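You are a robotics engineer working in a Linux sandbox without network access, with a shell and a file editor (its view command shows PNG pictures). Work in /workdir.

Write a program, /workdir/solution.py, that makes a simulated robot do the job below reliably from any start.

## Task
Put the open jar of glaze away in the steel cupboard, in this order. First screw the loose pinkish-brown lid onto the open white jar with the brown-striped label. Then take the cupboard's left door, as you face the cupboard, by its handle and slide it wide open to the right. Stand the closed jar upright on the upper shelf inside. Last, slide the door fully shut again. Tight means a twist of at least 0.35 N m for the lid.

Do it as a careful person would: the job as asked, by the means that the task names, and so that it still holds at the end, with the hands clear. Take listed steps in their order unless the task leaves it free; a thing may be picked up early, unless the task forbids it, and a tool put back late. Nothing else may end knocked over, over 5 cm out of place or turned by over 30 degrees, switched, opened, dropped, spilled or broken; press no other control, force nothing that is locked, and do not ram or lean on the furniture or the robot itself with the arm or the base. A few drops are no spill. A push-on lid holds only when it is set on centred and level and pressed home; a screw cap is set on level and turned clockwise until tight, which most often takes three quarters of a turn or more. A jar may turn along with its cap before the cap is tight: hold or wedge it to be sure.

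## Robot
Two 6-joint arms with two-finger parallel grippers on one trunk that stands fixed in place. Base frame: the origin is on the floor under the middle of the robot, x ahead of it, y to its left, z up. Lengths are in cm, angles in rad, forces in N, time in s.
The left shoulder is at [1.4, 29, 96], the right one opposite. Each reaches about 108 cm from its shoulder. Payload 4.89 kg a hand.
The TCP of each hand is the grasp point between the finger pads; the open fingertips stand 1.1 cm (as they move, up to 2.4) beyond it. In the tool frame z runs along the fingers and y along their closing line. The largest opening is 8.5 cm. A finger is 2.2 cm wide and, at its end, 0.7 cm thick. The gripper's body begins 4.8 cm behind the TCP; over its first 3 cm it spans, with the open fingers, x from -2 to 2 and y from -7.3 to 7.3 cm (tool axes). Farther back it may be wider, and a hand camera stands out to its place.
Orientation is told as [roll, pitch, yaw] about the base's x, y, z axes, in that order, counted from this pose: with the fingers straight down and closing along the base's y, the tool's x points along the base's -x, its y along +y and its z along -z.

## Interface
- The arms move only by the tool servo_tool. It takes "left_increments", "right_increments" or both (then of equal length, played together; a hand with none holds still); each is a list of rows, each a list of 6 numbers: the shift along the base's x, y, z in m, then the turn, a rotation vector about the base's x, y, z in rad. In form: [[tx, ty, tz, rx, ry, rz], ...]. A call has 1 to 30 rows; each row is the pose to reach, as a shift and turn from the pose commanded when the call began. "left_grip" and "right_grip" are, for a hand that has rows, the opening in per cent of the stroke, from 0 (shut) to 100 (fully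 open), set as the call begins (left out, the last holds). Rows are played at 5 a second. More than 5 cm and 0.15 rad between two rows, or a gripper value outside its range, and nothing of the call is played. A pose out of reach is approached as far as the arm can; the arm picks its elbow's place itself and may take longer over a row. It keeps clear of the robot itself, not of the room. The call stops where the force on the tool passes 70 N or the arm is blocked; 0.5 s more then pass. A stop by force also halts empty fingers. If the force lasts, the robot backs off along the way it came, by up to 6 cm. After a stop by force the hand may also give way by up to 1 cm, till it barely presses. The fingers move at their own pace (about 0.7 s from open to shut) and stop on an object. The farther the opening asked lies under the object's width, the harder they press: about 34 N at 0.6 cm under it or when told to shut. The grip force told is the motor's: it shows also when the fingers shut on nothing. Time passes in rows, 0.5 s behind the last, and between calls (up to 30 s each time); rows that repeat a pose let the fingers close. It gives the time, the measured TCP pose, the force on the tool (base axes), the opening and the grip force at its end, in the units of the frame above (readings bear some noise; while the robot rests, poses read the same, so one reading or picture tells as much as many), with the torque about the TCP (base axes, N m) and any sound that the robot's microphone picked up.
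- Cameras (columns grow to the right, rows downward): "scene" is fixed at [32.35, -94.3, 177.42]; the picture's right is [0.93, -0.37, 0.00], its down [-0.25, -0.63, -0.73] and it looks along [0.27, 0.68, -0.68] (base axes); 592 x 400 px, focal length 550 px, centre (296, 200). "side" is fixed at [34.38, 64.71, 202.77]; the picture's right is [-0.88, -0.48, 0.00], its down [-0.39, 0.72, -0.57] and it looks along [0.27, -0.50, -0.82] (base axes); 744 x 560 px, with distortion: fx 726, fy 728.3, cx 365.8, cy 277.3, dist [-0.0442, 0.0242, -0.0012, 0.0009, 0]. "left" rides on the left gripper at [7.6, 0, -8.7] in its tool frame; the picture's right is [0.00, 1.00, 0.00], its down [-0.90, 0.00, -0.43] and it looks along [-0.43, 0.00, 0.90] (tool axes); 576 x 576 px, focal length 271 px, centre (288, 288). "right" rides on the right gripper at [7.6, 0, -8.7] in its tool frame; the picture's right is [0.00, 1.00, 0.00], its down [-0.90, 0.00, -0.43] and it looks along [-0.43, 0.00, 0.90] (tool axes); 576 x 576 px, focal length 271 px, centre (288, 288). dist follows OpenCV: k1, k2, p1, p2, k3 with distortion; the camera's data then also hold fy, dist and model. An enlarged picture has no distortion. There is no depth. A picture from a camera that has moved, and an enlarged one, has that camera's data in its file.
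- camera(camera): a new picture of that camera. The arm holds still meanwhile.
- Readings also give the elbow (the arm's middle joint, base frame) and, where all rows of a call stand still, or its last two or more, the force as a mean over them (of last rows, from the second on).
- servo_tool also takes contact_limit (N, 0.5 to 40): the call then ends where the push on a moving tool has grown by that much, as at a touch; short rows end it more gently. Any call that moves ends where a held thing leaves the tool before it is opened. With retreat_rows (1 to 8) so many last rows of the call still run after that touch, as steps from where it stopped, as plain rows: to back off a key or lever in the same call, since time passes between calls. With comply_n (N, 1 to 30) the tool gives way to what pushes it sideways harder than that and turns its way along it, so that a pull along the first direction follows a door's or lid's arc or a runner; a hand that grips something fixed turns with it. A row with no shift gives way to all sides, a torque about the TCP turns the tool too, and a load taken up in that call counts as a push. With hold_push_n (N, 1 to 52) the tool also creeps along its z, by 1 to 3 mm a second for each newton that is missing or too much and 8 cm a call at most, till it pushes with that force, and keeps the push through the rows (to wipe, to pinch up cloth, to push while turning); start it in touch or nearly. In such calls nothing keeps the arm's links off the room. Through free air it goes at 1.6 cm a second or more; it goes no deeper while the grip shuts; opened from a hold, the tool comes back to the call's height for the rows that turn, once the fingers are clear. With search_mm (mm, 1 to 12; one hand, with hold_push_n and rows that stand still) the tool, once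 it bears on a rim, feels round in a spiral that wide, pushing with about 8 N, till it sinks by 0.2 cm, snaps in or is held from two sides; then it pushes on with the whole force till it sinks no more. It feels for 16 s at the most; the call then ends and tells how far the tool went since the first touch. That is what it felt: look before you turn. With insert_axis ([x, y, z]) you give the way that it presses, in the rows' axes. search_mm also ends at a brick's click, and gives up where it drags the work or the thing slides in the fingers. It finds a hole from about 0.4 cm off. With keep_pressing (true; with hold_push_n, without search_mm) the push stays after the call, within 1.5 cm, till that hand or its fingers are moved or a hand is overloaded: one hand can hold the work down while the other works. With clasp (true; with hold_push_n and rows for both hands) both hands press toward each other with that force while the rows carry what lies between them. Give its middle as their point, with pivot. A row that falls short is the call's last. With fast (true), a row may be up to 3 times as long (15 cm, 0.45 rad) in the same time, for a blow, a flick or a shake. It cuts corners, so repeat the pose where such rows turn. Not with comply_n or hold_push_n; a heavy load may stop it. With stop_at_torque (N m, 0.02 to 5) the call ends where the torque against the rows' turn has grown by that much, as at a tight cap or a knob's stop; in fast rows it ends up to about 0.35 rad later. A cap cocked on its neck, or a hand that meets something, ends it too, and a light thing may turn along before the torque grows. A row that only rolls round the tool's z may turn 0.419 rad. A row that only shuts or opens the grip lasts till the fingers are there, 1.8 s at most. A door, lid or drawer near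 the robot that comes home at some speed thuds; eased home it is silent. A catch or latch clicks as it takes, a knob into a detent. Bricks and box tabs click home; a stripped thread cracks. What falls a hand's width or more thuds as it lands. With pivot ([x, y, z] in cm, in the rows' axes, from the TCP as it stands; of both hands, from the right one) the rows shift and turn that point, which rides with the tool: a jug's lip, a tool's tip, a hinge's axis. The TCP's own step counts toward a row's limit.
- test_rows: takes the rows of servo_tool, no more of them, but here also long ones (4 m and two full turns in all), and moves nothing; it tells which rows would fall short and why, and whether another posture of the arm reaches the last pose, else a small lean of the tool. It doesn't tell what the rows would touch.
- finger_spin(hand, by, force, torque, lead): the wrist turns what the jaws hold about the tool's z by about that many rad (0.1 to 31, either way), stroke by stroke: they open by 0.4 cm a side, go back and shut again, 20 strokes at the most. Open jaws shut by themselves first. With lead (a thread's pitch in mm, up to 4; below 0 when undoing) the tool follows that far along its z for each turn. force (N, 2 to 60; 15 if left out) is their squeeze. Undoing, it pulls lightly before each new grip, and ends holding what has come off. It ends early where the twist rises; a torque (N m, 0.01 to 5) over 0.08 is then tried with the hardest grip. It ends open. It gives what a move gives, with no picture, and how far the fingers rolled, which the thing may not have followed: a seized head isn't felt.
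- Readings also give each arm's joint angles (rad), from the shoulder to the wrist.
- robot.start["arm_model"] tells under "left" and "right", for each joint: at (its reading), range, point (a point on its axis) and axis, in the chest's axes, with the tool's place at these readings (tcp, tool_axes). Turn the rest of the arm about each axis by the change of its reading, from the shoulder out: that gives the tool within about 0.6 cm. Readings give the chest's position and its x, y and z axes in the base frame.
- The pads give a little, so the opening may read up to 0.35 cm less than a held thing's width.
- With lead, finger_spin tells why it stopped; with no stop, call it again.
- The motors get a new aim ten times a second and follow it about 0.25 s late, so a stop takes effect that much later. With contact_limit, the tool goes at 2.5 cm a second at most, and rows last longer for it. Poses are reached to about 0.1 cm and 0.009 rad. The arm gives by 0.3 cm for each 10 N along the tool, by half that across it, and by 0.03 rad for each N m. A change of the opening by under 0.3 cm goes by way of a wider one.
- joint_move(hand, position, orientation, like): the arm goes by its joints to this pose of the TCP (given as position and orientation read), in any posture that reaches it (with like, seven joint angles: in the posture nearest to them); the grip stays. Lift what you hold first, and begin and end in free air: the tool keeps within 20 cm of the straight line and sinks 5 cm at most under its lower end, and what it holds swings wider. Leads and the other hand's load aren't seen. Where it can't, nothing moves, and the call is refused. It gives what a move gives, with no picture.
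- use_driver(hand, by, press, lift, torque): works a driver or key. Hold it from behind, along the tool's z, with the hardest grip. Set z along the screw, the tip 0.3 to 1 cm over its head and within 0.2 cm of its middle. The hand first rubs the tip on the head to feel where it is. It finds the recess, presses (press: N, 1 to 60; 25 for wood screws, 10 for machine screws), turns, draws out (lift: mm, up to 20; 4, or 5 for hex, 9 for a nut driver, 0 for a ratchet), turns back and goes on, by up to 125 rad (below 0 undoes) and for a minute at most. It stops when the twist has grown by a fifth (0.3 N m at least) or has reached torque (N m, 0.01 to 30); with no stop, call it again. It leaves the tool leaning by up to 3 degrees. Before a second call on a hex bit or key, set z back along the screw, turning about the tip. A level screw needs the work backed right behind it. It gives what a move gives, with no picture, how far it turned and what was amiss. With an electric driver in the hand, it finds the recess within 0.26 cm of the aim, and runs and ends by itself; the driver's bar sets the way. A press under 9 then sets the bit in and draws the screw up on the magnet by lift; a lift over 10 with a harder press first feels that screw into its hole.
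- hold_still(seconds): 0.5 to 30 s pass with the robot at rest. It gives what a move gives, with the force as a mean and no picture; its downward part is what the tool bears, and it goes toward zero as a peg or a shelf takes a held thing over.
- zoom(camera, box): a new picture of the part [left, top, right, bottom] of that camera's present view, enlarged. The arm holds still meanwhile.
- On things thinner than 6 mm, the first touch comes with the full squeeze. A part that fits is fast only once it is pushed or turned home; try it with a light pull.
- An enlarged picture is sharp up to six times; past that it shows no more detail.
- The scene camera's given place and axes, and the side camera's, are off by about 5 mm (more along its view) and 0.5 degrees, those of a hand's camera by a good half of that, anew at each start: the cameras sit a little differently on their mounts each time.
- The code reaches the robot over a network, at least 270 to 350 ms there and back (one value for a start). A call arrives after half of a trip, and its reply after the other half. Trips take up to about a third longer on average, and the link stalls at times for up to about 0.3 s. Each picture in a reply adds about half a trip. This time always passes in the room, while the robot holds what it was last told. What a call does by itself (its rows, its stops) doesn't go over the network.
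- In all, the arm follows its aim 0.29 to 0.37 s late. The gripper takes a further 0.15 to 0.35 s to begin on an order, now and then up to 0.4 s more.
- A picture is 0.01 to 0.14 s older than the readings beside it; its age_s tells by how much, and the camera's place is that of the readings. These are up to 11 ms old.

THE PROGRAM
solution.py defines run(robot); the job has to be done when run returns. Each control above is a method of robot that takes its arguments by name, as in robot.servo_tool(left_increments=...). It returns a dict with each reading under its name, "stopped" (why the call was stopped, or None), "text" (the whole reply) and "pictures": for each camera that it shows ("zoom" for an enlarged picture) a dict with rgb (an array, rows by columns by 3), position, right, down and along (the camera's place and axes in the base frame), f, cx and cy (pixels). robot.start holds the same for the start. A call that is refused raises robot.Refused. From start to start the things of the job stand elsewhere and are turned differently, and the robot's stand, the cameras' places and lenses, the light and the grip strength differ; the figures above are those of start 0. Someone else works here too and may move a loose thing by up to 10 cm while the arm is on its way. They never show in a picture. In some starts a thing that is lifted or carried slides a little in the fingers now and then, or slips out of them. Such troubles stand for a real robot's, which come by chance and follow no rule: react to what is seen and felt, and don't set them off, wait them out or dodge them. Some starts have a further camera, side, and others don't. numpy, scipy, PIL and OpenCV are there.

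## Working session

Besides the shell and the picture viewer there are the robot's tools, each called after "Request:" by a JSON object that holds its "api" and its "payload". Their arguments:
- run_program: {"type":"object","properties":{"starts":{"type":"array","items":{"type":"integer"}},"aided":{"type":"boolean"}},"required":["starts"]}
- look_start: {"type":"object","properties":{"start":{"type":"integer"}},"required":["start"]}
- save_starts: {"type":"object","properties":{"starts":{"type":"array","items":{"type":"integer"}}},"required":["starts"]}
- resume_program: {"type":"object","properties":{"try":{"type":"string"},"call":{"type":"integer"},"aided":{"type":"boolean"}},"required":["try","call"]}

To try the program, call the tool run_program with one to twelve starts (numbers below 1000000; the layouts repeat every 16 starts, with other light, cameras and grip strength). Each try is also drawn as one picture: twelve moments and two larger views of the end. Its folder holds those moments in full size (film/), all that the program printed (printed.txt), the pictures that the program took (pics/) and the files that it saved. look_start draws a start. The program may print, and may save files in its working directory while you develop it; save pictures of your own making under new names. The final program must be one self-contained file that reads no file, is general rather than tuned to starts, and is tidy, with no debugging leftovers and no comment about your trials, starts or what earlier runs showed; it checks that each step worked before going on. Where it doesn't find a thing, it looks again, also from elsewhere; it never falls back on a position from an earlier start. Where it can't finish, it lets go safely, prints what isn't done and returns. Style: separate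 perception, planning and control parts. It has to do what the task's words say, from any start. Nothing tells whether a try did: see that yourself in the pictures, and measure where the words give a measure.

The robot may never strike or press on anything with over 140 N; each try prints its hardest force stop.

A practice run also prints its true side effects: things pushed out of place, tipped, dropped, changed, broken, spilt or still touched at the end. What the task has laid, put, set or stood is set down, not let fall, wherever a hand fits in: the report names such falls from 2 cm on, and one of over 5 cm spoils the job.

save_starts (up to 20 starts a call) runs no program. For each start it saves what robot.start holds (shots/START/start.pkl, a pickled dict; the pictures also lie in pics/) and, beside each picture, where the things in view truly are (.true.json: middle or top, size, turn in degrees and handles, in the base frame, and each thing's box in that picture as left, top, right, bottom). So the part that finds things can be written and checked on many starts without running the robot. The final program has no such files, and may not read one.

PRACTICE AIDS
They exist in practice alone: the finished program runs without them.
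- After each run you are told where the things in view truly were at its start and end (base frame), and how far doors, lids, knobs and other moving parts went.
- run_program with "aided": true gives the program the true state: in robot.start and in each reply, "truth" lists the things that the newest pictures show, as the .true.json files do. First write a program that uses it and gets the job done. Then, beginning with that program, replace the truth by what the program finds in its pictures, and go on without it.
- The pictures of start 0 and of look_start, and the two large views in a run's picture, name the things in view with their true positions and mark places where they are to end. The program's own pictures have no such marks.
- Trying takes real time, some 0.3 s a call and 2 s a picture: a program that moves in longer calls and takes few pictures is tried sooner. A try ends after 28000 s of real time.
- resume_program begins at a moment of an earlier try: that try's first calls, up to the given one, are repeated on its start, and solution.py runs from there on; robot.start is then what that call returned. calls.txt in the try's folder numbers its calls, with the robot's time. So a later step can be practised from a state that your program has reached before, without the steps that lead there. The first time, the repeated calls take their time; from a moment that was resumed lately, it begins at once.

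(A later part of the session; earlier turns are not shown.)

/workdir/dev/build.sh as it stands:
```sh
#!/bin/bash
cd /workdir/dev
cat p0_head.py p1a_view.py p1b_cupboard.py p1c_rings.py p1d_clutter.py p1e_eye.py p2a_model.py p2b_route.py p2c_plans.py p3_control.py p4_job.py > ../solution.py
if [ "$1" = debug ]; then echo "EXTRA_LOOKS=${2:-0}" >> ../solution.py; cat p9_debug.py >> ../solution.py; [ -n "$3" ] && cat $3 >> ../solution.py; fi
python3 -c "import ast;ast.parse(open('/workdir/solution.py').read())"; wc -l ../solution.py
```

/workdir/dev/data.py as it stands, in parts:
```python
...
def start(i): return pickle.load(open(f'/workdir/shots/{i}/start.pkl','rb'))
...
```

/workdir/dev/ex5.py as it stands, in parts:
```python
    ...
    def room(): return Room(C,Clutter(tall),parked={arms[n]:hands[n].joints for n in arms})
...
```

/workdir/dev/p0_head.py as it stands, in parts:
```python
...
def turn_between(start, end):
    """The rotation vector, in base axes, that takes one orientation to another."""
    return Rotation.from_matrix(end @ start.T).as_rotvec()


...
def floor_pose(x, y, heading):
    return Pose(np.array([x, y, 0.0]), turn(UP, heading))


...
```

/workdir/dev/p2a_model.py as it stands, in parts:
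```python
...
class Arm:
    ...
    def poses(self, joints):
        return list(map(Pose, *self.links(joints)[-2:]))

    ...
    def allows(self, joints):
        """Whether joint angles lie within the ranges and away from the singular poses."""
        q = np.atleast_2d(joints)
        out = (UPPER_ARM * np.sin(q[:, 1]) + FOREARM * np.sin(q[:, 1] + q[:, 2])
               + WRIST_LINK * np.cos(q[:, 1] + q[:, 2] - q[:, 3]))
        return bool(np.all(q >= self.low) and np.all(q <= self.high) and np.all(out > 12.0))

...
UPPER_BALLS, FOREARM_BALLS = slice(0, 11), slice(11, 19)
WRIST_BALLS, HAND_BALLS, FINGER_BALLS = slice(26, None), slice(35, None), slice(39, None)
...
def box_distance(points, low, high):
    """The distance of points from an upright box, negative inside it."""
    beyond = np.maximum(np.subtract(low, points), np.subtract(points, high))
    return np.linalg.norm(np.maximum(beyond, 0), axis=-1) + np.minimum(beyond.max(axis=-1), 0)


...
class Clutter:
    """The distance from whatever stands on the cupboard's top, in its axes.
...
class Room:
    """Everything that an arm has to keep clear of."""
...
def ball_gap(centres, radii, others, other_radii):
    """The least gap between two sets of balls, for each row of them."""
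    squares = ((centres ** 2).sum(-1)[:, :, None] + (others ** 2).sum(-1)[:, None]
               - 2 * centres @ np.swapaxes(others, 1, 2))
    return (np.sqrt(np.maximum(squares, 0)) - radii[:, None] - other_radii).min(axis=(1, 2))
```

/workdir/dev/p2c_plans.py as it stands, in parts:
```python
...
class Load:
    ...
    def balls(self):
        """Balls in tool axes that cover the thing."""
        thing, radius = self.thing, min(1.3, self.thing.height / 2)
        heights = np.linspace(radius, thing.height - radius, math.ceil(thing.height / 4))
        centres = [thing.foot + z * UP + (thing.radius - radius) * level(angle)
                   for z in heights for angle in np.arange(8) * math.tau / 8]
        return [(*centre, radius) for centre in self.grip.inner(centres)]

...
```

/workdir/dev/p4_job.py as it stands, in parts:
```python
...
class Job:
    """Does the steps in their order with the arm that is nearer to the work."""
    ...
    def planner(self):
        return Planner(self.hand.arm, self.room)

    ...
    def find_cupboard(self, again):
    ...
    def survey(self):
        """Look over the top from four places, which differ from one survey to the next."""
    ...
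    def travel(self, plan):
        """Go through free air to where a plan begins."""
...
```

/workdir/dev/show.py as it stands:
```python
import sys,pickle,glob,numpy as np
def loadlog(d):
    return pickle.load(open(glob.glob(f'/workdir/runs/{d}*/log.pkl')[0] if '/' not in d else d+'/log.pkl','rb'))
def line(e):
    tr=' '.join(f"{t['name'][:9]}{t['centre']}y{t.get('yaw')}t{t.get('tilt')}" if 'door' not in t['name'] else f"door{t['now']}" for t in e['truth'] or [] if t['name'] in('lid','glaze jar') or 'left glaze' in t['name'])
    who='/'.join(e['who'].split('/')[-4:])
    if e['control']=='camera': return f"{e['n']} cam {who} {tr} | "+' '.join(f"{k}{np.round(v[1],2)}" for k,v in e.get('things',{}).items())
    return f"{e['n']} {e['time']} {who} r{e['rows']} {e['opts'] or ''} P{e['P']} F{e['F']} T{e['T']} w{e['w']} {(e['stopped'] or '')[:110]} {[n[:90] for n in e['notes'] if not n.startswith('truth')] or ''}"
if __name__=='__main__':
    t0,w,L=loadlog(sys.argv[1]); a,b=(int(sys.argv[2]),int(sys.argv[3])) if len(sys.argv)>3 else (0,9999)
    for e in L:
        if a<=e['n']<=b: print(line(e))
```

Request:
{"api": "run_program", "payload": {"starts": [1,3,4,6,8,9,10,11,12,13,14,15], "aided": true}}

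```text
start 1: the program ran to its end; ended at 239 s after 94 calls; force stops 0; side effects: none; picture: runs/016_start1/film.png
truly, at the start (base frame, cm): glaze jar middle [84.9, -26.4, 95.6], turned -5.0 degrees; left glaze cupboard sliding door middle [84.2, -8.4, 52.8], slid to 0.0 (shut 0.0, open 44.0)
truly, at the end (base frame, cm): glaze jar middle [97.3, -10.2, 60.1], turned -9.0 degrees; left glaze cupboard sliding door middle [84.2, -8.4, 52.8], slid to 0.0 (shut 0.0, open 44.0); lid middle [97.3, -10.2, 65.4], turned -86.0 degrees; rinsing bowl middle [96.0, 7.0, 93.6], turned 180.0 degrees
truly, parts that move: left glaze cupboard sliding door slides from 0 (shut) to 440 (open) mm: 0 at the start, 0 to 440 on the way, 0 at the end; right glaze cupboard sliding door slides from 0 (shut) to 440 (open) mm: 0 at the start, 0 to 0 on the way, 0 at the end
The jar is closed and put away, and the door is shut.

start 3: the program ran to its end; ended at 526 s after 178 calls; force stops 0; side effects: none; picture: runs/016_start3/film.png
truly, at the start (base frame, cm): glaze jar middle [99.0, -26.6, 95.6], turned 102.0 degrees; left glaze cupboard sliding door middle [84.2, -13.4, 52.8], slid to 0.0 (shut 0.0, open 44.0)
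truly, at the end (base frame, cm): glaze jar middle [96.9, -9.6, 60.1], turned 110.0 degrees; left glaze cupboard sliding door middle [84.2, -13.4, 52.8], slid to 0.0 (shut 0.0, open 44.0); lid middle [96.9, -9.6, 65.4], turned -83.0 degrees; rinsing bowl middle [96.0, 2.0, 93.6], turned -180.0 degrees
truly, parts that move: left glaze cupboard sliding door slides from 0 (shut) to 440 (open) mm: 0 at the start, 0 to 440 on the way, 0 at the end; right glaze cupboard sliding door slides from 0 (shut) to 440 (open) mm: 0 at the start, 0 to 0 on the way, 0 at the end
Could not screw the lid on tight: the lid came to rest 0.6 cm over its seat.
Could not screw the lid on tight: the lid came to rest 0.6 cm over its seat.
Could not screw the lid on tight: stopped in row 5 (right hand): it sank and bears again, or is held from two sides; the commanded pose is now the measured one.
Could not screw the lid on tight: stopped in row 5 (right hand): it sank and bears again, or is held from two sides; the commanded pose is now the measured one.
The jar is closed and put away, and the door is shut.

start 4: the program ran to its end; ended at 242 s after 92 calls; force stops 0; side effects: none; picture: runs/016_start4/film.png
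truly, at the start (base frame, cm): glaze jar middle [80.6, -18.3, 95.6], turned 40.0 degrees; left glaze cupboard sliding door middle [79.2, -8.4, 52.8], slid to 0.0 (shut 0.0, open 44.0)
truly, at the end (base frame, cm): glaze jar middle [92.3, -5.2, 60.1], turned 37.0 degrees; left glaze cupboard sliding door middle [79.2, -8.4, 52.8], slid to 0.0 (shut 0.0, open 44.0); lid middle [92.3, -5.2, 65.4], turned -68.0 degrees; rinsing bowl middle [91.0, 7.0, 93.6], turned 180.0 degrees
truly, parts that move: left glaze cupboard sliding door slides from 0 (shut) to 440 (open) mm: 0 at the start, 0 to 440 on the way, 0 at the end; right glaze cupboard sliding door slides from 0 (shut) to 440 (open) mm: 0 at the start, 0 to 0 on the way, 0 at the end
The jar is closed and put away, and the door is shut.

start 6: the program ran to its end; ended at 245 s after 94 calls; force stops 0; side effects: none; picture: runs/016_start6/film.png
truly, at the start (base frame, cm): glaze jar middle [78.0, -8.1, 95.6], turned -3.0 degrees; left glaze cupboard sliding door middle [74.2, -8.4, 52.8], slid to 0.0 (shut 0.0, open 44.0)
truly, at the end (base frame, cm): glaze jar middle [87.3, -5.4, 60.1], turned 6.0 degrees; left glaze cupboard sliding door middle [74.2, -8.4, 52.8], slid to -0.0 (shut 0.0, open 44.0); lid middle [87.3, -5.4, 65.4], turned -91.0 degrees; rinsing bowl middle [86.0, 7.0, 93.6], turned -180.0 degrees
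truly, parts that move: left glaze cupboard sliding door slides from 0 (shut) to 440 (open) mm: 0 at the start, 0 to 440 on the way, -0 at the end; right glaze cupboard sliding door slides from 0 (shut) to 440 (open) mm: 0 at the start, 0 to 0 on the way, 0 at the end
The jar is closed and put away, and the door is shut.

start 8: the program ran to its end; ended at 353 s after 147 calls; force stops 0; side effects: none; picture: runs/016_start8/film.png
truly, at the start (base frame, cm): glaze jar middle [85.6, -17.9, 95.6], turned -3.0 degrees; left glaze cupboard sliding door middle [79.2, -8.4, 52.8], slid to 0.0 (shut 0.0, open 44.0)
truly, at the end (base frame, cm): glaze jar middle [92.4, -5.2, 60.1], turned 1.0 degrees; left glaze cupboard sliding door middle [79.2, -8.4, 52.8], slid to -0.0 (shut 0.0, open 44.0); lid middle [92.4, -5.2, 65.4], turned -76.0 degrees; rinsing bowl middle [91.0, 7.0, 93.6], turned -180.0 degrees
truly, parts that move: left glaze cupboard sliding door slides from 0 (shut) to 440 (open) mm: 0 at the start, 0 to 440 on the way, -0 at the end; right glaze cupboard sliding door slides from 0 (shut) to 440 (open) mm: 0 at the start, 0 to 0 on the way, 0 at the end
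Could not screw the lid on tight: stopped in row 5 (right hand): it sank and bears again, or is held from two sides; the commanded pose is now the measured one.
Could not stand the jar on the shelf: stopped in row 8 (right hand): the held thing left the tool; the commanded pose is now the measured one.
The jar is closed and put away, and the door is shut.

start 9: the program ran to its end; ended at 539 s after 228 calls; force stops 0; side effects: none; picture: runs/016_start9/film.png
truly, at the start (base frame, cm): glaze jar middle [85.0, -13.3, 95.6], turned -164.0 degrees; left glaze cupboard sliding door middle [74.2, -8.4, 52.8], slid to 0.0 (shut 0.0, open 44.0)
truly, at the end (base frame, cm): glaze jar middle [87.7, -5.9, 60.1], turned 80.0 degrees; left glaze cupboard sliding door middle [74.2, -8.4, 52.8], slid to -0.0 (shut 0.0, open 44.0); lid middle [87.7, -5.9, 65.4], turned 163.0 degrees; rinsing bowl middle [86.0, 7.0, 93.6], turned -180.0 degrees
truly, parts that move: left glaze cupboard sliding door slides from 0 (shut) to 440 (open) mm: 0 at the start, 0 to 440 on the way, -0 at the end; right glaze cupboard sliding door slides from 0 (shut) to 440 (open) mm: 0 at the start, 0 to 0 on the way, 0 at the end
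Could not screw the lid on tight: the twist only rose to 0.44 N m.
Could not screw the lid on tight: the twist only rose to 0.4 N m.
Could not screw the lid on tight: the twist only rose to 0.36 N m.
Could not screw the lid on tight: the jar is not in sight.
The jar is closed and put away, and the door is shut.

start 10: the program ran to its end; ended at 431 s after 180 calls; force stops 0; side effects: none; picture: runs/016_start10/film.png
truly, at the start (base frame, cm): glaze jar middle [78.0, -14.6, 95.6], turned 21.0 degrees; left glaze cupboard sliding door middle [74.2, -8.4, 52.8], slid to 0.0 (shut 0.0, open 44.0)
truly, at the end (base frame, cm): glaze jar middle [82.6, -14.2, 95.6], turned -135.0 degrees; left glaze cupboard sliding door middle [74.2, -8.4, 52.8], slid to 0.0 (shut 0.0, open 44.0); lid middle [82.6, -14.2, 100.9], turned 110.0 degrees; lid middle [97.1, -20.0, 100.9], turned -90.0 degrees; kiln wash jar middle [97.1, -20.0, 95.6], turned -90.0 degrees; rinsing bowl middle [86.0, 7.0, 93.6], turned -180.0 degrees; measuring jug middle [107.1, -2.0, 97.2], turned -120.0 degrees; kiln wash pot middle [111.1, -18.0, 94.3], turned 180.0 degrees
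truly, parts that move: left glaze cupboard sliding door slides from 0 (shut) to 440 (open) mm: 0 at the start, 0 to 0 on the way, 0 at the end
Could not screw the lid on tight: stopped in row 5 (right hand): it sank and bears again, or is held from two sides; the commanded pose is now the measured one.
Could not screw the lid on tight: the twist only rose to 0.11 N m.
Could not screw the lid on tight: the twist only rose to 0.23 N m.
Could not screw the lid on tight: the twist only rose to 0.23 N m.
Could not screw the lid on tight: the twist only rose to 0.29 N m.
Not done: screw the lid on tight, slide the door open, stand the jar on the shelf, slide the door shut

start 11: the program ran to its end; ended at 372 s after 150 calls; force stops 0; side effects: none; picture: runs/016_start11/film.png
truly, at the start (base frame, cm): glaze jar middle [65.1, -29.4, 95.6], turned 49.0 degrees; left glaze cupboard sliding door middle [64.2, -3.4, 52.8], slid to 0.0 (shut 0.0, open 44.0); rinsing bowl middle [76.0, 12.0, 93.6], turned -180.0 degrees; lid middle [77.0, -27.0, 90.7], turned -180.0 degrees
truly, at the end (base frame, cm): glaze jar middle [67.6, -31.5, 95.6], turned -64.0 degrees; left glaze cupboard sliding door middle [64.2, -3.4, 52.8], slid to 0.0 (shut 0.0, open 44.0); lid middle [67.6, -31.5, 100.9], turned 169.0 degrees; lid middle [89.6, -15.0, 100.9], turned -90.0 degrees; kiln wash jar middle [89.6, -15.0, 95.6], turned -90.0 degrees; half kiln shelf middle [77.0, -63.0, 91.1], turned -90.0 degrees; wooden spoon middle [96.0, -53.0, 90.8], turned -90.0 degrees; kiln wash pot middle [103.6, -13.0, 94.3], turned 180.0 degrees
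truly, parts that move: left glaze cupboard sliding door slides from 0 (shut) to 440 (open) mm: 0 at the start, 0 to 0 on the way, 0 at the end
Could not screw the lid on tight: stopped in row 5 (right hand): it sank and bears again, or is held from two sides; the commanded pose is now the measured one.
Could not screw the lid on tight: stopped in row 5 (right hand): it sank and bears again, or is held from two sides; the commanded pose is now the measured one.
Could not screw the lid on tight: the twist only rose to 0.04 N m.
Could not screw the lid on tight: stopped in row 3 (right hand): the held thing left the tool; the commanded pose is now the measured one.
Could not screw the lid on tight: the twist only rose to 0.39 N m.
Not done: screw the lid on tight, slide the door open, stand the jar on the shelf, slide the door shut

start 12: the program ran to its end; ended at 243 s after 99 calls; force stops 6, the hardest at 469 N; side effects: glaze jar tipped; rinse bowl was pushed out of place; glaze jar is still touched; picture: runs/016_start12/film.png
truly, at the start (base frame, cm): glaze jar middle [89.1, -5.1, 95.6], turned 88.0 degrees; left glaze cupboard sliding door middle [59.2, -8.4, 52.8], slid to 0.0 (shut 0.0, open 44.0); rinsing bowl middle [71.0, 7.0, 93.6], turned -180.0 degrees; lid middle [72.0, -32.0, 90.7], turned -180.0 degrees
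truly, at the end (base frame, cm): glaze jar middle [74.9, 2.9, 100.4], turned 74.0 degrees; left glaze cupboard sliding door middle [59.2, -52.4, 52.8], slid to 44.0 (shut 0.0, open 44.0); lid middle [70.5, 0.2, 101.6], turned -86.0 degrees; rinsing bowl middle [86.6, 9.5, 94.0], turned -45.0 degrees; paint brush middle [100.0, 19.0, 90.8], turned 180.0 degrees; measuring jug middle [105.0, -2.0, 97.2], turned -120.0 degrees; lid middle [95.0, -20.0, 100.9], turned -90.0 degrees; kiln wash jar middle [95.0, -20.0, 95.6], turned -90.0 degrees; kiln wash pot middle [109.0, -18.0, 94.3], turned 180.0 degrees
truly, parts that move: left glaze cupboard sliding door slides from 0 (shut) to 440 (open) mm: 0 at the start, 0 to 440 on the way, 440 at the end; right glaze cupboard sliding door slides from 0 (shut) to 440 (open) mm: 0 at the start, 0 to 0 on the way, 0 at the end
Could not stand the jar on the shelf: stopped in row 7 (right hand): the force on the tool passed its limit at 70 N (the readings are from after the stop); the commanded pose is now the measured one.
Could not stand the jar on the shelf: stopped in row 5 (right hand): the force on the tool passed its limit at 70 N (the readings are from after the stop); the commanded pose is now the measured one.
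Could not stand the jar on the shelf: stopped in row 5 (right hand): the force on the tool passed its limit at 108 N (the readings are from after the stop); the commanded pose is now the measured one.
Could not stand the jar on the shelf: stopped in row 5 (right hand): the force on the tool passed its limit at 91 N (the readings are from after the stop); the commanded pose is now the measured one.
Could not stand the jar on the shelf: stopped in row 5 (right hand): the force on the tool passed its limit at 100 N (the readings are from after the stop); the commanded pose is now the measured one.
Could not let go: stopped in row 4 (right hand): the force on the tool passed its limit at 469 N (the readings are from after the stop); the commanded pose is now the measured one.
Not done: stand the jar on the shelf, slide the door shut

start 13: the program ran to its end; ended at 243 s after 91 calls; force stops 0; side effects: none; picture: runs/016_start13/film.png
truly, at the start (base frame, cm): glaze jar middle [78.0, -24.6, 95.6], turned 167.0 degrees; left glaze cupboard sliding door middle [79.2, -3.4, 52.8], slid to 0.0 (shut 0.0, open 44.0)
truly, at the end (base frame, cm): glaze jar middle [92.6, 0.0, 60.1], turned -173.0 degrees; left glaze cupboard sliding door middle [79.2, -3.4, 52.8], slid to 0.0 (shut 0.0, open 44.0); lid middle [92.6, 0.0, 65.4], turned -64.0 degrees; rinsing bowl middle [91.0, 12.0, 93.6], turned -180.0 degrees
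truly, parts that move: left glaze cupboard sliding door slides from 0 (shut) to 440 (open) mm: 0 at the start, 0 to 440 on the way, 0 at the end; right glaze cupboard sliding door slides from 0 (shut) to 440 (open) mm: 0 at the start, 0 to 0 on the way, 0 at the end
The jar is closed and put away, and the door is shut.

start 14: the program ran to its end; ended at 313 s after 114 calls; force stops 0; side effects: none; picture: runs/016_start14/film.png
truly, at the start (base frame, cm): glaze jar middle [85.8, -19.3, 95.6], turned -96.0 degrees; left glaze cupboard sliding door middle [64.2, -13.4, 52.8], slid to 0.0 (shut 0.0, open 44.0); lid middle [77.0, -37.0, 90.7], turned -180.0 degrees; rinsing bowl middle [76.0, 2.0, 93.6], turned -180.0 degrees
truly, at the end (base frame, cm): glaze jar middle [77.4, -5.0, 60.1], turned -96.0 degrees; left glaze cupboard sliding door middle [64.2, -13.4, 52.8], slid to -0.0 (shut 0.0, open 44.0); lid middle [77.4, -5.0, 65.4], turned -64.0 degrees; rinsing bowl middle [76.0, 2.0, 93.6], turned -180.0 degrees
truly, parts that move: left glaze cupboard sliding door slides from 0 (shut) to 440 (open) mm: 0 at the start, 0 to 440 on the way, -0 at the end; right glaze cupboard sliding door slides from 0 (shut) to 440 (open) mm: 0 at the start, 0 to 0 on the way, 0 at the end
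The jar is closed and put away, and the door is shut.

start 15: the program ran to its end; ended at 326 s after 128 calls; force stops 0; side effects: none; picture: runs/016_start15/film.png
truly, at the start (base frame, cm): glaze jar middle [80.4, -12.8, 95.6], turned -87.0 degrees; left glaze cupboard sliding door middle [79.2, -13.4, 52.8], slid to 0.0 (shut 0.0, open 44.0)
truly, at the end (base frame, cm): glaze jar middle [92.9, -10.0, 60.1], turned -115.0 degrees; left glaze cupboard sliding door middle [79.2, -13.4, 52.8], slid to -0.0 (shut 0.0, open 44.0); lid middle [92.9, -10.0, 65.4], turned -106.0 degrees; rinsing bowl middle [91.0, 2.0, 93.6], turned -180.0 degrees
truly, parts that move: left glaze cupboard sliding door slides from 0 (shut) to 440 (open) mm: 0 at the start, 0 to 440 on the way, -0 at the end; right glaze cupboard sliding door slides from 0 (shut) to 440 (open) mm: 0 at the start, 0 to 0 on the way, 0 at the end
Could not screw the lid on tight: the twist only rose to 0.36 N m.
The jar is closed and put away, and the door is shut.
```

View /workdir/runs/016_start12/film.png

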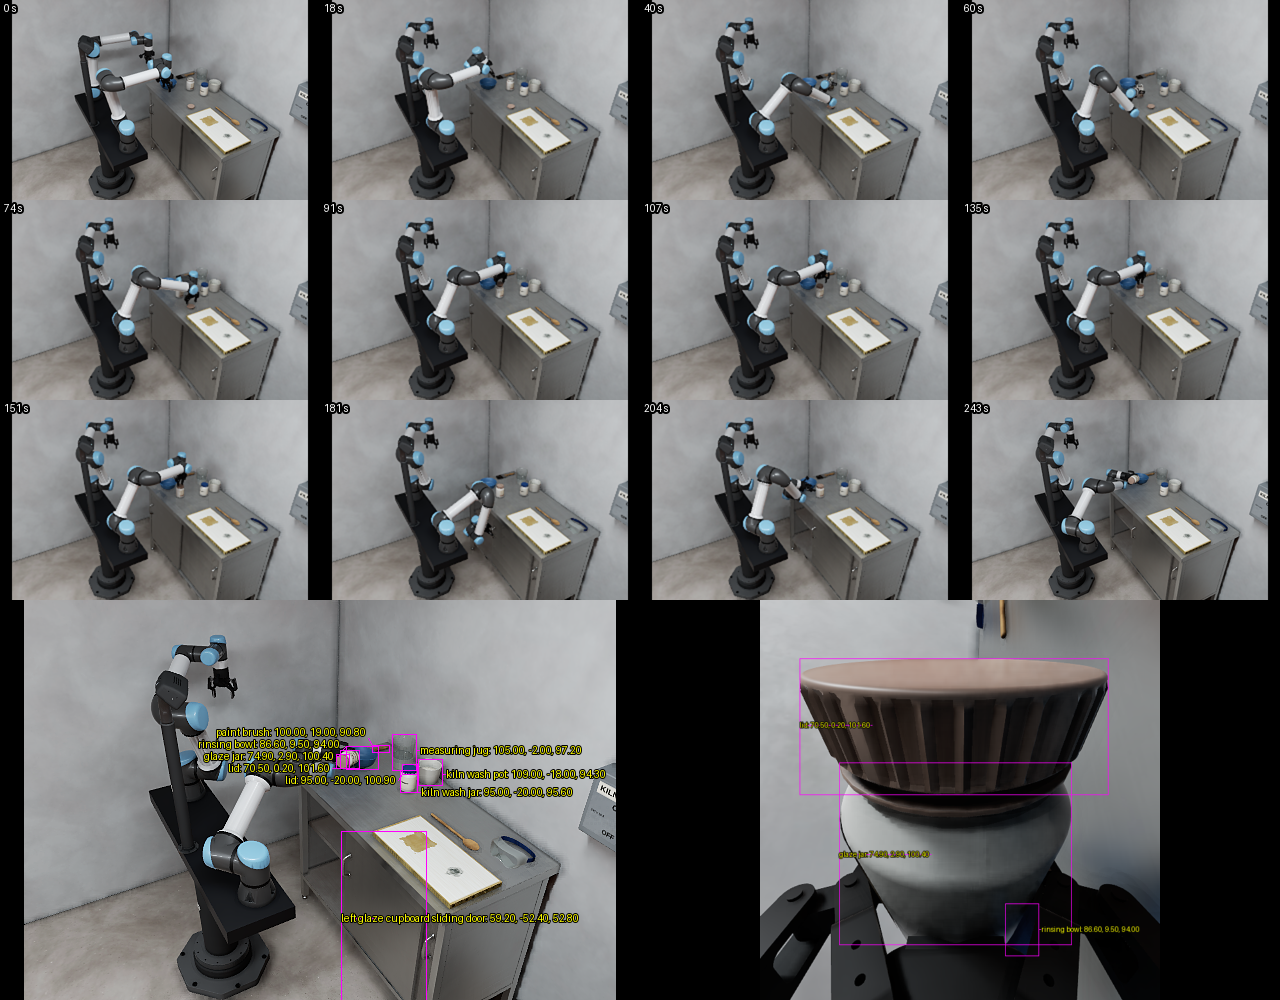

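```bash
cd /workdir/dev; python3 show.py 016_start12 60 200 | cut -c1-330
```

```text
60 144.1 close_jar/tighten_lid/press/servo r4  P[73.12, -10.86, 103.71] F[-6.7, -2.4, 55.3] T[-0.14, 0.32, 0.02] w4.56  
61 146.4 close_jar/tighten_lid/press/servo r2  P[73.14, -10.85, 103.71] F[-6.7, -3.0, 58.3] T[-0.09, 0.39, 0.0] w4.56  
62 148.5 close_jar/tighten_lid/twist/servo r5 {'stop_at_torque': 1.0} P[73.15, -10.81, 103.67] F[-5.2, -2.3, 56.5] T[-0.16, 0.2, 0.47] w4.62  
63 150.9 close_jar/tighten_lid/servo r9  P[73.42, -10.99, 104.03] F[0.3, 0.9, 0.3] T[0.03, 0.0, -0.01] w5.01 stopped in row 8 (right hand): the held thing left the tool; the commanded pose is now the measured one 
64 152.5 close_jar/tighten_lid/servo r3  P[73.17, -11.0, 108.45] F[0.4, 0.4, -0.3] T[0.05, 0.02, 0.0] w3.96  
65 159.4 slide_door/travel/follow/servo r28  P[37.53, 10.57, 73.91] F[-0.3, 1.1, 0.0] T[0.02, -0.03, 0.01] w3.96  
66 162.9 slide_door/travel/follow/servo r12  P[47.62, 16.08, 63.17] F[-0.4, 0.4, 0.0] T[0.02, -0.01, 0.02] w3.96  
67 166.9 open_door/slide_door/feel/servo r15 {'contact_limit': 5.0} P[54.43, 15.75, 63.31] F[0.7, -0.5, 0.4] T[0.01, 0.0, 0.0] w3.96  
68 170.2 slide_door/grip/set_opening/servo r6 {'right_grip': 0.0} P[54.42, 15.78, 63.31] F[-0.2, 1.7, -0.6] T[-0.02, -0.05, -0.03] w1.09  
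69 175.9 open_door/slide_door/servo r23  P[54.44, -26.48, 63.35] F[-6.3, 3.3, 1.6] T[0.03, 0.0, 0.06] w1.09  
70 180.5 open_door/slide_door/feel/servo r28 {'contact_limit': 8.0} P[54.42, -27.98, 63.32] F[0.0, 2.0, -0.4] T[-0.02, 0.21, 0.02] w1.09 stopped in row 18 (right hand): the force on the tool changed by as much as was asked; the commanded pose now  
71 183.2 slide_door/release/set_opening/servo r6 {'right_grip': 47.05882352941176} P[54.42, -27.98, 63.32] F[-0.8, 0.2, 0.3] T[-0.02, 0.02, -0.02] w4.04  
72 185.1 open_door/slide_door/servo r4  P[47.43, -28.04, 63.41] F[0.0, -0.2, -0.8] T[-0.02, -0.01, 0.01] w4.04  
73 193.2 approach/travel/follow/servo r28  P[47.92, 5.86, 76.81] F[-0.5, -0.3, 0.4] T[0.02, -0.02, -0.02] w4.04  
74 197.5 approach/travel/follow/servo r16  P[59.56, -8.89, 108.81] F[0.0, 0.3, -0.4] T[-0.04, -0.01, -0.02] w4.04  
75 200.8 approach/travel/set_opening/servo r6 {'right_grip': 100.0} P[59.56, -8.86, 108.82] F[0.4, 0.5, -0.5] T[0.0, -0.03, 0.01] w8.45  
76 cam move_jar/take/approach/look_at glaze jar[73.4, -11.1, 95.6]y83.0t0 door44.0 lid[73.4, -11.1, 100.9]y-84.0t0 lid[95.0, -20.0, 100.9]y-90.0t0 | jar[ 73.32 -10.91  90.  ]
77 203.9 move_jar/take/approach/servo r7  P[65.81, -10.0, 100.41] F[0.1, 0.0, -0.1] T[0.01, -0.01, -0.02] w8.45  
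78 cam move_jar/take/approach/look_at glaze jar[73.4, -11.1, 95.6]y83.0t0 door44.0 lid[73.4, -11.1, 100.9]y-84.0t0 lid[95.0, -20.0, 100.9]y-90.0t0 | jar[ 72.96 -11.07  90.  ]
79 209.2 take/approach/feel/servo r18 {'contact_limit': 5.0} P[72.71, -11.12, 96.88] F[0.1, -0.1, -0.4] T[0.04, 0.01, 0.02] w8.45  
80 211.8 take/grip/set_opening/servo r6 {'right_grip': 0.0} P[72.75, -11.13, 96.89] F[1.3, -0.4, 1.2] T[0.03, 0.03, -0.01] w7.52  
81 cam shelve_jar/move_jar/_c glaze jar[73.5, -11.2, 95.6]y83.0t0 door44.0 lid[73.5, -11.2, 100.9]y-85.0t0 lid[95.0, -20.0, 100.9]y-90.0t0 | 
82 214.1 move_jar/_c/carry/servo r3  P[72.63, -11.09, 100.1] F[-0.7, 0.1, -3.9] T[0.01, 0.06, 0.0] w7.52  
83 cam shelve_jar/move_jar/_c glaze jar[73.3, -11.2, 98.9]y82.0t0 door44.0 lid[73.3, -11.2, 104.1]y-85.0t0 lid[95.0, -20.0, 100.9]y-90.0t0 | 
84 218.5 move_jar/_c/carry/servo r14  P[47.83, -7.17, 99.94] F[0.7, -0.1, -3.5] T[0.0, 0.03, 0.0] w7.52  
85 cam shelve_jar/move_jar/_c glaze jar[48.5, -7.3, 98.7]y83.0t0 door44.0 lid[48.6, -7.3, 104.0]y-85.0t0 | 
86 220.9 move_jar/_c/carry/servo r9  P[47.76, -1.03, 99.86] F[-0.8, -0.1, -4.1] T[0.01, 0.02, -0.01] w7.52  
87 cam shelve_jar/move_jar/_c glaze jar[48.4, -1.2, 98.7]y72.0t0 door44.0 lid[48.4, -1.2, 103.9]y-96.0t0 | 
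88 222.7 move_jar/_c/carry/servo r15  P[47.74, -1.02, 99.82] F[-0.6, -0.4, -3.1] T[0.0, 0.04, -0.02] w7.52  
89 cam shelve_jar/move_jar/_c glaze jar[48.4, -1.2, 98.6]y72.0t0 door44.0 lid[48.4, -1.3, 103.8]y-96.0t0 | 
90 224.6 move_jar/_c/carry/servo r20  P[47.78, -1.02, 99.64] F[0.4, 0.1, -4.4] T[0.0, 0.04, 0.01] w7.52  
91 cam shelve_jar/move_jar/_c glaze jar[48.4, -1.3, 98.4]y72.0t0 door44.0 lid[48.4, -1.3, 103.7]y-96.0t0 | 
92 227.4 move_jar/_c/carry/servo r23  P[52.65, -0.69, 92.29] F[-5.0, 2.4, 0.7] T[0.04, 0.0, 0.04] w7.27 stopped in row 7 (right hand): the force on the tool passed its limit at 70 N (the readings are from after the ['stops so far: 1, the hardest at 70 N']
93 229.1 recover/put_back/servo r28  P[51.83, 0.18, 89.99] F[-46.0, -5.5, 28.4] T[0.38, -1.01, 0.06] w7.49  ['stops so far: 1, the hardest at 70 N']
94 231.8 recover/put_back/servo r28  P[53.43, 0.06, 93.71] F[0.0, 0.7, -3.1] T[0.0, -0.06, 0.02] w7.28  ['stops so far: 1, the hardest at 70 N']
95 233.5 recover/put_back/servo r20  P[55.18, -0.17, 95.16] F[-3.2, -1.5, 0.9] T[-0.02, 0.09, 0.05] w7.28 stopped in row 5 (right hand): the force on the tool passed its limit at 70 N (the readings are from after the ['stops so far: 2, the hardest at 70 N']
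96 235.3 recover/put_back/servo r28  P[53.93, 0.79, 93.73] F[-4.7, 0.1, -3.6] T[-0.02, -0.01, -0.02] w7.27 stopped in row 5 (right hand): the force on the tool passed its limit at 108 N (the readings are from after th ['stops so far: 3, the hardest at 108 N']
97 237.0 recover/put_back/servo r28  P[52.85, 1.54, 92.01] F[-10.1, 0.3, 0.7] T[-0.02, 0.2, -0.02] w7.27 stopped in row 5 (right hand): the force on the tool passed its limit at 91 N (the readings are from after the ['stops so far: 4, the hardest at 108 N']
98 238.7 recover/put_back/servo r28  P[52.52, 1.8, 91.45] F[-8.9, -4.1, 3.5] T[0.16, -0.1, -0.07] w7.27 stopped in row 5 (right hand): the force on the tool passed its limit at 100 N (the readings are from after th ['stops so far: 5, the hardest at 108 N']
99 241.1 give_up/recover/put_back/servo r28  P[63.59, 3.62, 93.42] F[191.1, -38.1, -83.2] T[2.91, -10.55, 3.3] w7.27 stopped in row 4 (right hand): the force on the tool passed its limit at 469 N (the readings are from after th ['stops so far: 6, the hardest at 469 N']
```

```bash
cd /workdir/dev && sed -n 84,100p ../runs/016_start12/calls.txt | cut -c1-400; python3 - <<'E'
from show import *
t0,w,L=loadlog('016_start12')
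for e in L[83:94]: print(e['n'],e['q'],e['O'],e['notes'],e['stopped'])
E
grep -l . ../runs/016_start12/*.txt; cat ../runs/016_start12/printed.txt | cut -c1-200
```

```text
84 218.5 s servo_tool
85 218.8 s camera
86 220.9 s servo_tool
87 221.3 s camera
88 222.7 s servo_tool
89 223.1 s camera
90 224.6 s servo_tool
91 224.9 s camera
92 227.4 s servo_tool
93 229.1 s servo_tool
94 231.8 s servo_tool
95 233.5 s servo_tool
96 235.3 s servo_tool
97 237.0 s servo_tool
98 238.7 s servo_tool
99 241.1 s servo_tool
84 [0.764, 0.342, 0.0, 2.25, 3.492, 2.361, -2.632] [0.005, 1.121, 3.002] [] None
85 [0.764, 0.342, 0.0, 2.25, 3.492, 2.361, -2.632] [0.005, 1.121, 3.002] ['taken'] None
86 [0.899, 0.424, 0.0, 2.021, 3.044, 2.592, -2.246] [0.002, 1.124, 2.804] [] None
87 [0.899, 0.424, 0.0, 2.021, 3.044, 2.592, -2.246] [0.002, 1.124, 2.804] ['taken'] None
88 [0.901, 0.424, 0.0, 2.021, 3.044, 2.59, -2.246] [0.0, 1.124, 2.804] [] None
89 [0.901, 0.424, 0.0, 2.021, 3.044, 2.59, -2.246] [0.0, 1.124, 2.804] ['taken'] None
90 [0.899, 0.428, 0.0, 2.021, 3.049, 2.59, -2.246] [0.0, 1.124, 2.804] [] None
91 [0.899, 0.428, 0.0, 2.021, 3.049, 2.59, -2.246] [0.0, 1.124, 2.804] ['taken'] None
92 [0.841, 0.644, 0.0, 1.932, 3.18, 2.595, -2.25] [-0.002, 1.129, 2.742] ['stops so far: 1, the hardest at 70 N'] stopped in row 7 (right hand): the force on the tool passed its limit at 70 N (the readings are from after the stop); the commanded pose is now the measured one
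93 [0.869, 0.716, 0.0, 1.913, 3.222, 2.642, -2.189] [-0.087, 1.162, 2.641] ['stops so far: 1, the hardest at 70 N'] None
94 [0.845, 0.628, 0.0, 1.885, 3.07, 2.618, -2.197] [0.004, 1.133, 2.718] ['stops so far: 1, the hardest at 70 N'] None
../runs/016_start12/calls.txt
../runs/016_start12/printed.txt
Could not stand the jar on the shelf: stopped in row 7 (right hand): the force on the tool passed its limit at 70 N (the readings are from after the stop); the commanded pose is now the measured one.
Could not stand the jar on the shelf: stopped in row 5 (right hand): the force on the tool passed its limit at 70 N (the readings are from after the stop); the commanded pose is now the measured one.
Could not stand the jar on the shelf: stopped in row 5 (right hand): the force on the tool passed its limit at 108 N (the readings are from after the stop); the commanded pose is now the measured one.
Could not stand the jar on the shelf: stopped in row 5 (right hand): the force on the tool passed its limit at 91 N (the readings are from after the stop); the commanded pose is now the measured one.
Could not stand the jar on the shelf: stopped in row 5 (right hand): the force on the tool passed its limit at 100 N (the readings are from after the stop); the commanded pose is now the measured one.
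Could not let go: stopped in row 4 (right hand): the force on the tool passed its limit at 469 N (the readings are from after the stop); the commanded pose is now the measured one.
Not done: stand the jar on the shelf, slide the door shut
```

```bash
cd /workdir/dev && cat > x_probe.py <<'E'

def run(robot):
    def t(name,rows,**k):
        try:
            r=robot.test_rows(right_increments=rows,**k); print(name,{k:v for k,v in r.items() if k not in('text','pictures','truth')}); print(r['text'][:900])
        except robot.Refused as e: print('refused',e)
    t('down',[[0,0,-0.02*k,0,0,0] for k in range(1,14)])
    t('down long',[[0,0,-0.26,0,0,0]])
    t('up',[[0,0,0.1,0,0,0]])
    r=robot.servo_tool(right_increments=[[0,0,-0.02*k,0,0,0] for k in range(1,4)]); print(r['text'][:1500]); print(list(r))
E
./build.sh debug 0 x_probe.py
```

```text
1423 ../solution.py
```

Request:
{"api": "resume_program", "payload": {"try": "016_start12", "call": 87}}

```text
start 12: the program ran to its end; ended at 218 s after 4 calls; force stops 0; side effects: glaze jar is still touched; picture: runs/017_start12/film.png
truly, at the start (base frame, cm): glaze jar middle [89.1, -5.1, 95.6], turned 88.0 degrees; left glaze cupboard sliding door middle [59.2, -8.4, 52.8], slid to 0.0 (shut 0.0, open 44.0); rinsing bowl middle [71.0, 7.0, 93.6], turned -180.0 degrees; lid middle [72.0, -32.0, 90.7], turned -180.0 degrees
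truly, at the end (base frame, cm): glaze jar middle [48.3, -1.6, 92.8], turned 75.0 degrees; left glaze cupboard sliding door middle [59.2, -52.4, 52.8], slid to 44.0 (shut 0.0, open 44.0); lid middle [48.3, -1.6, 98.1], turned -93.0 degrees; rinsing bowl middle [71.0, 7.0, 93.6], turned -180.0 degrees
truly, parts that move: left glaze cupboard sliding door slides from 0 (shut) to 440 (open) mm: 0 at the start, 0 to 440 on the way, 440 at the end; right glaze cupboard sliding door slides from 0 (shut) to 440 (open) mm: 0 at the start, 0 to 0 on the way, 0 at the end
down {'stopped': None, 'every row is in reach': ''}
every row is in reach
down long {'stopped': None, 'every row is in reach': ''}
every row is in reach
up {'stopped': None, 'right hand would fall short': "row 1 (row 1: the arm would meet the robot's body; short by 9.3 cm and 0.0 rad; no clear posture reaches the last pose from here; it does with the tool turned by [0.105, -0.035, 0.244] rad about the base axes)"}
right hand would fall short: row 1 (row 1: the arm would meet the robot's body; short by 9.3 cm and 0.0 rad; no clear posture reaches the last pose from here; it does with the tool turned by [0.105, -0.035, 0.244] rad about the base axes)
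time: 218.3
left_position: [32.74, 54.23, 123.25]
left_orientation: [0.002, 0.002, 0.901]
left_wrist_force: [0.5, 0.0, -0.5]
left_wrist_torque: [0.02, 0.01, -0.01]
left_width: 8.5
left_gripper_force: 0.3
left_joint angles: [-0.901, -0.499, 0.0, 1.702, 1.201, 1.573, 0.0]
left_elbow: [-6.29, 25.83, 133.32]
right_position: [47.71, -1.38, 94.06]
right_orientation: [0.085, 1.119, 2.896]
right_wrist_force: [0.9, -0.3, -3.6]
right_wrist_torque: [-0.01, 0.01, 0.0]
right_width: 7.59
right_gripper_force: 28.4
right_joint angles: [0.895, 0.541, 0.0, 2.051, 3.187, 2.588, -2.285]
right_elbow: [18.95, -24.52, 132.56]
right joints allow a turn about the tool's z of: [5.236, -0.698]
chest position: [0.01, -0.01, 96.0]
chest axes: [[1.0, 0.0, -0.0001], [0.0, 1.0, 0.0], [0.0001, 0.0, 1.0]]
['stopped', 'text', 'time', 'left_position', 'left_orientation', 'left_wrist_force', 'left_wrist_torque', 'left_width', 'left_gripper_force', 'left_joint angles', 'left_elbow', 'right_position', 'right_orientation', 'right_wrist_force', 'right_wrist_torque', 'right_width', 'right_gripper_force', 'right_joint angles', 'right_elbow', "right joints allow a turn about the tool's z of", 'chest position', 'chest axes', 'pictures']
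```

```bash
cd /workdir/dev && cat > x_probe.py <<'E'

def run(robot):
    global JOB
    JOB=job=Job(robot); job.find_cupboard(False); h=job.hand; arm=h.arm
    job.travel(job.planner.survey(-45.0))
    q0=h.joints; P0=h.pose; rng=np.random.default_rng(1); out=[]
    far=Room(floor_pose(500,0,0),Clutter(),parked=job.room.parked)
    t0=_time.time()
    while len(out)<700 and _time.time()-t0<900:
        q=np.array([rng.uniform(-0.6,1.5),rng.uniform(-0.4,1.4),rng.uniform(0.8,2.7),rng.uniform(0.5,4.6),rng.uniform(0.5,3.0),rng.uniform(-3,3)])
        if not arm.allows(q): continue
        line=np.linspace(q0,q,31)[1:]
        if not arm.allows(line): continue
        c,r=arm.balls(line,8.5)
        own=np.minimum(ball_gap(c[:,WRIST_BALLS],r[WRIST_BALLS],c[:,UPPER_BALLS],r[UPPER_BALLS]),ball_gap(c[:,HAND_BALLS],r[HAND_BALLS],c[:,FOREARM_BALLS],r[FOREARM_BALLS]))
        stand=(box_distance(c,(-13,-57,73),(17,57,80))-r).min(1)
        if min(own.min(),stand.min())>2.5 and rng.random()>0.02: continue
        rows=[[*(p.point-P0.point)/100,*turn_between(P0.axes,p.axes)] for p in arm.poses(line)]
        try: text=robot.test_rows(**{h.name+'_increments':np.array(rows).tolist()})['text']
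        except robot.Refused as e: text='refused '+str(e)
        out.append((line,text))
    pickle.dump((dict((k,v) for k,v in robot.start.items() if k!='pictures'),job.room.parked,out),open('probe.pkl','wb'))
    for l,t in out[:8]: print(t[:500])
E
./build.sh debug 0 x_probe.py
```

```text
1436 ../solution.py
```

Request:
{"api": "run_program", "payload": {"starts": [12], "aided": true}}

```text
start 12: the program ran to its end; ended at 273 s after 702 calls; force stops 0; side effects: none; picture: runs/018_start12/film.png
truly, at the start (base frame, cm): glaze jar middle [89.1, -5.1, 95.6], turned 88.0 degrees; left glaze cupboard sliding door middle [59.2, -8.4, 52.8], slid to 0.0 (shut 0.0, open 44.0); rinsing bowl middle [71.0, 7.0, 93.6], turned -180.0 degrees; lid middle [72.0, -32.0, 90.7], turned -180.0 degrees
truly, at the end (base frame, cm): glaze jar middle [89.1, -5.1, 95.6], turned 88.0 degrees; left glaze cupboard sliding door middle [59.2, -8.4, 52.8], slid to 0.0 (shut 0.0, open 44.0); lid middle [72.0, -32.0, 90.7], turned -180.0 degrees
truly, parts that move: left glaze cupboard sliding door slides from 0 (shut) to 440 (open) mm: 0 at the start, 0 to 0 on the way, 0 at the end
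right hand would fall short: row 23, 25, 26, 27, 28, 29, 30 (row 23: the arm would meet the robot's body; short by 0.9 cm and 3.875 rad; no clear posture reaches the last pose from here)
every row is in reach
right hand would fall short: row 21, 22, 23, 24, 25, 26, 27, 28, 29, 30 (row 21: the arm would meet the robot's body; short by 1.3 cm and 0.035 rad; no clear posture reaches the last pose from here)
right hand would fall short: row 26, 27, 28, 29, 30 (row 26: the arm would meet the robot's body; short by 0.8 cm and 2.688 rad; no clear posture reaches the last pose from here)
every row is in reach
right hand would fall short: row 28, 29, 30 (row 28: the arm would meet the robot's body; short by 1.1 cm and 0.035 rad; no clear posture reaches the last pose from here)
right hand would fall short: row 27, 28, 29, 30 (row 27: the arm would meet the robot's body; short by 1.2 cm and 3.508 rad; no clear posture reaches the last pose from here; it does with the tool turned by [-0.227, -0.017, -0.471] rad about the base axes)
every row is in reach
```

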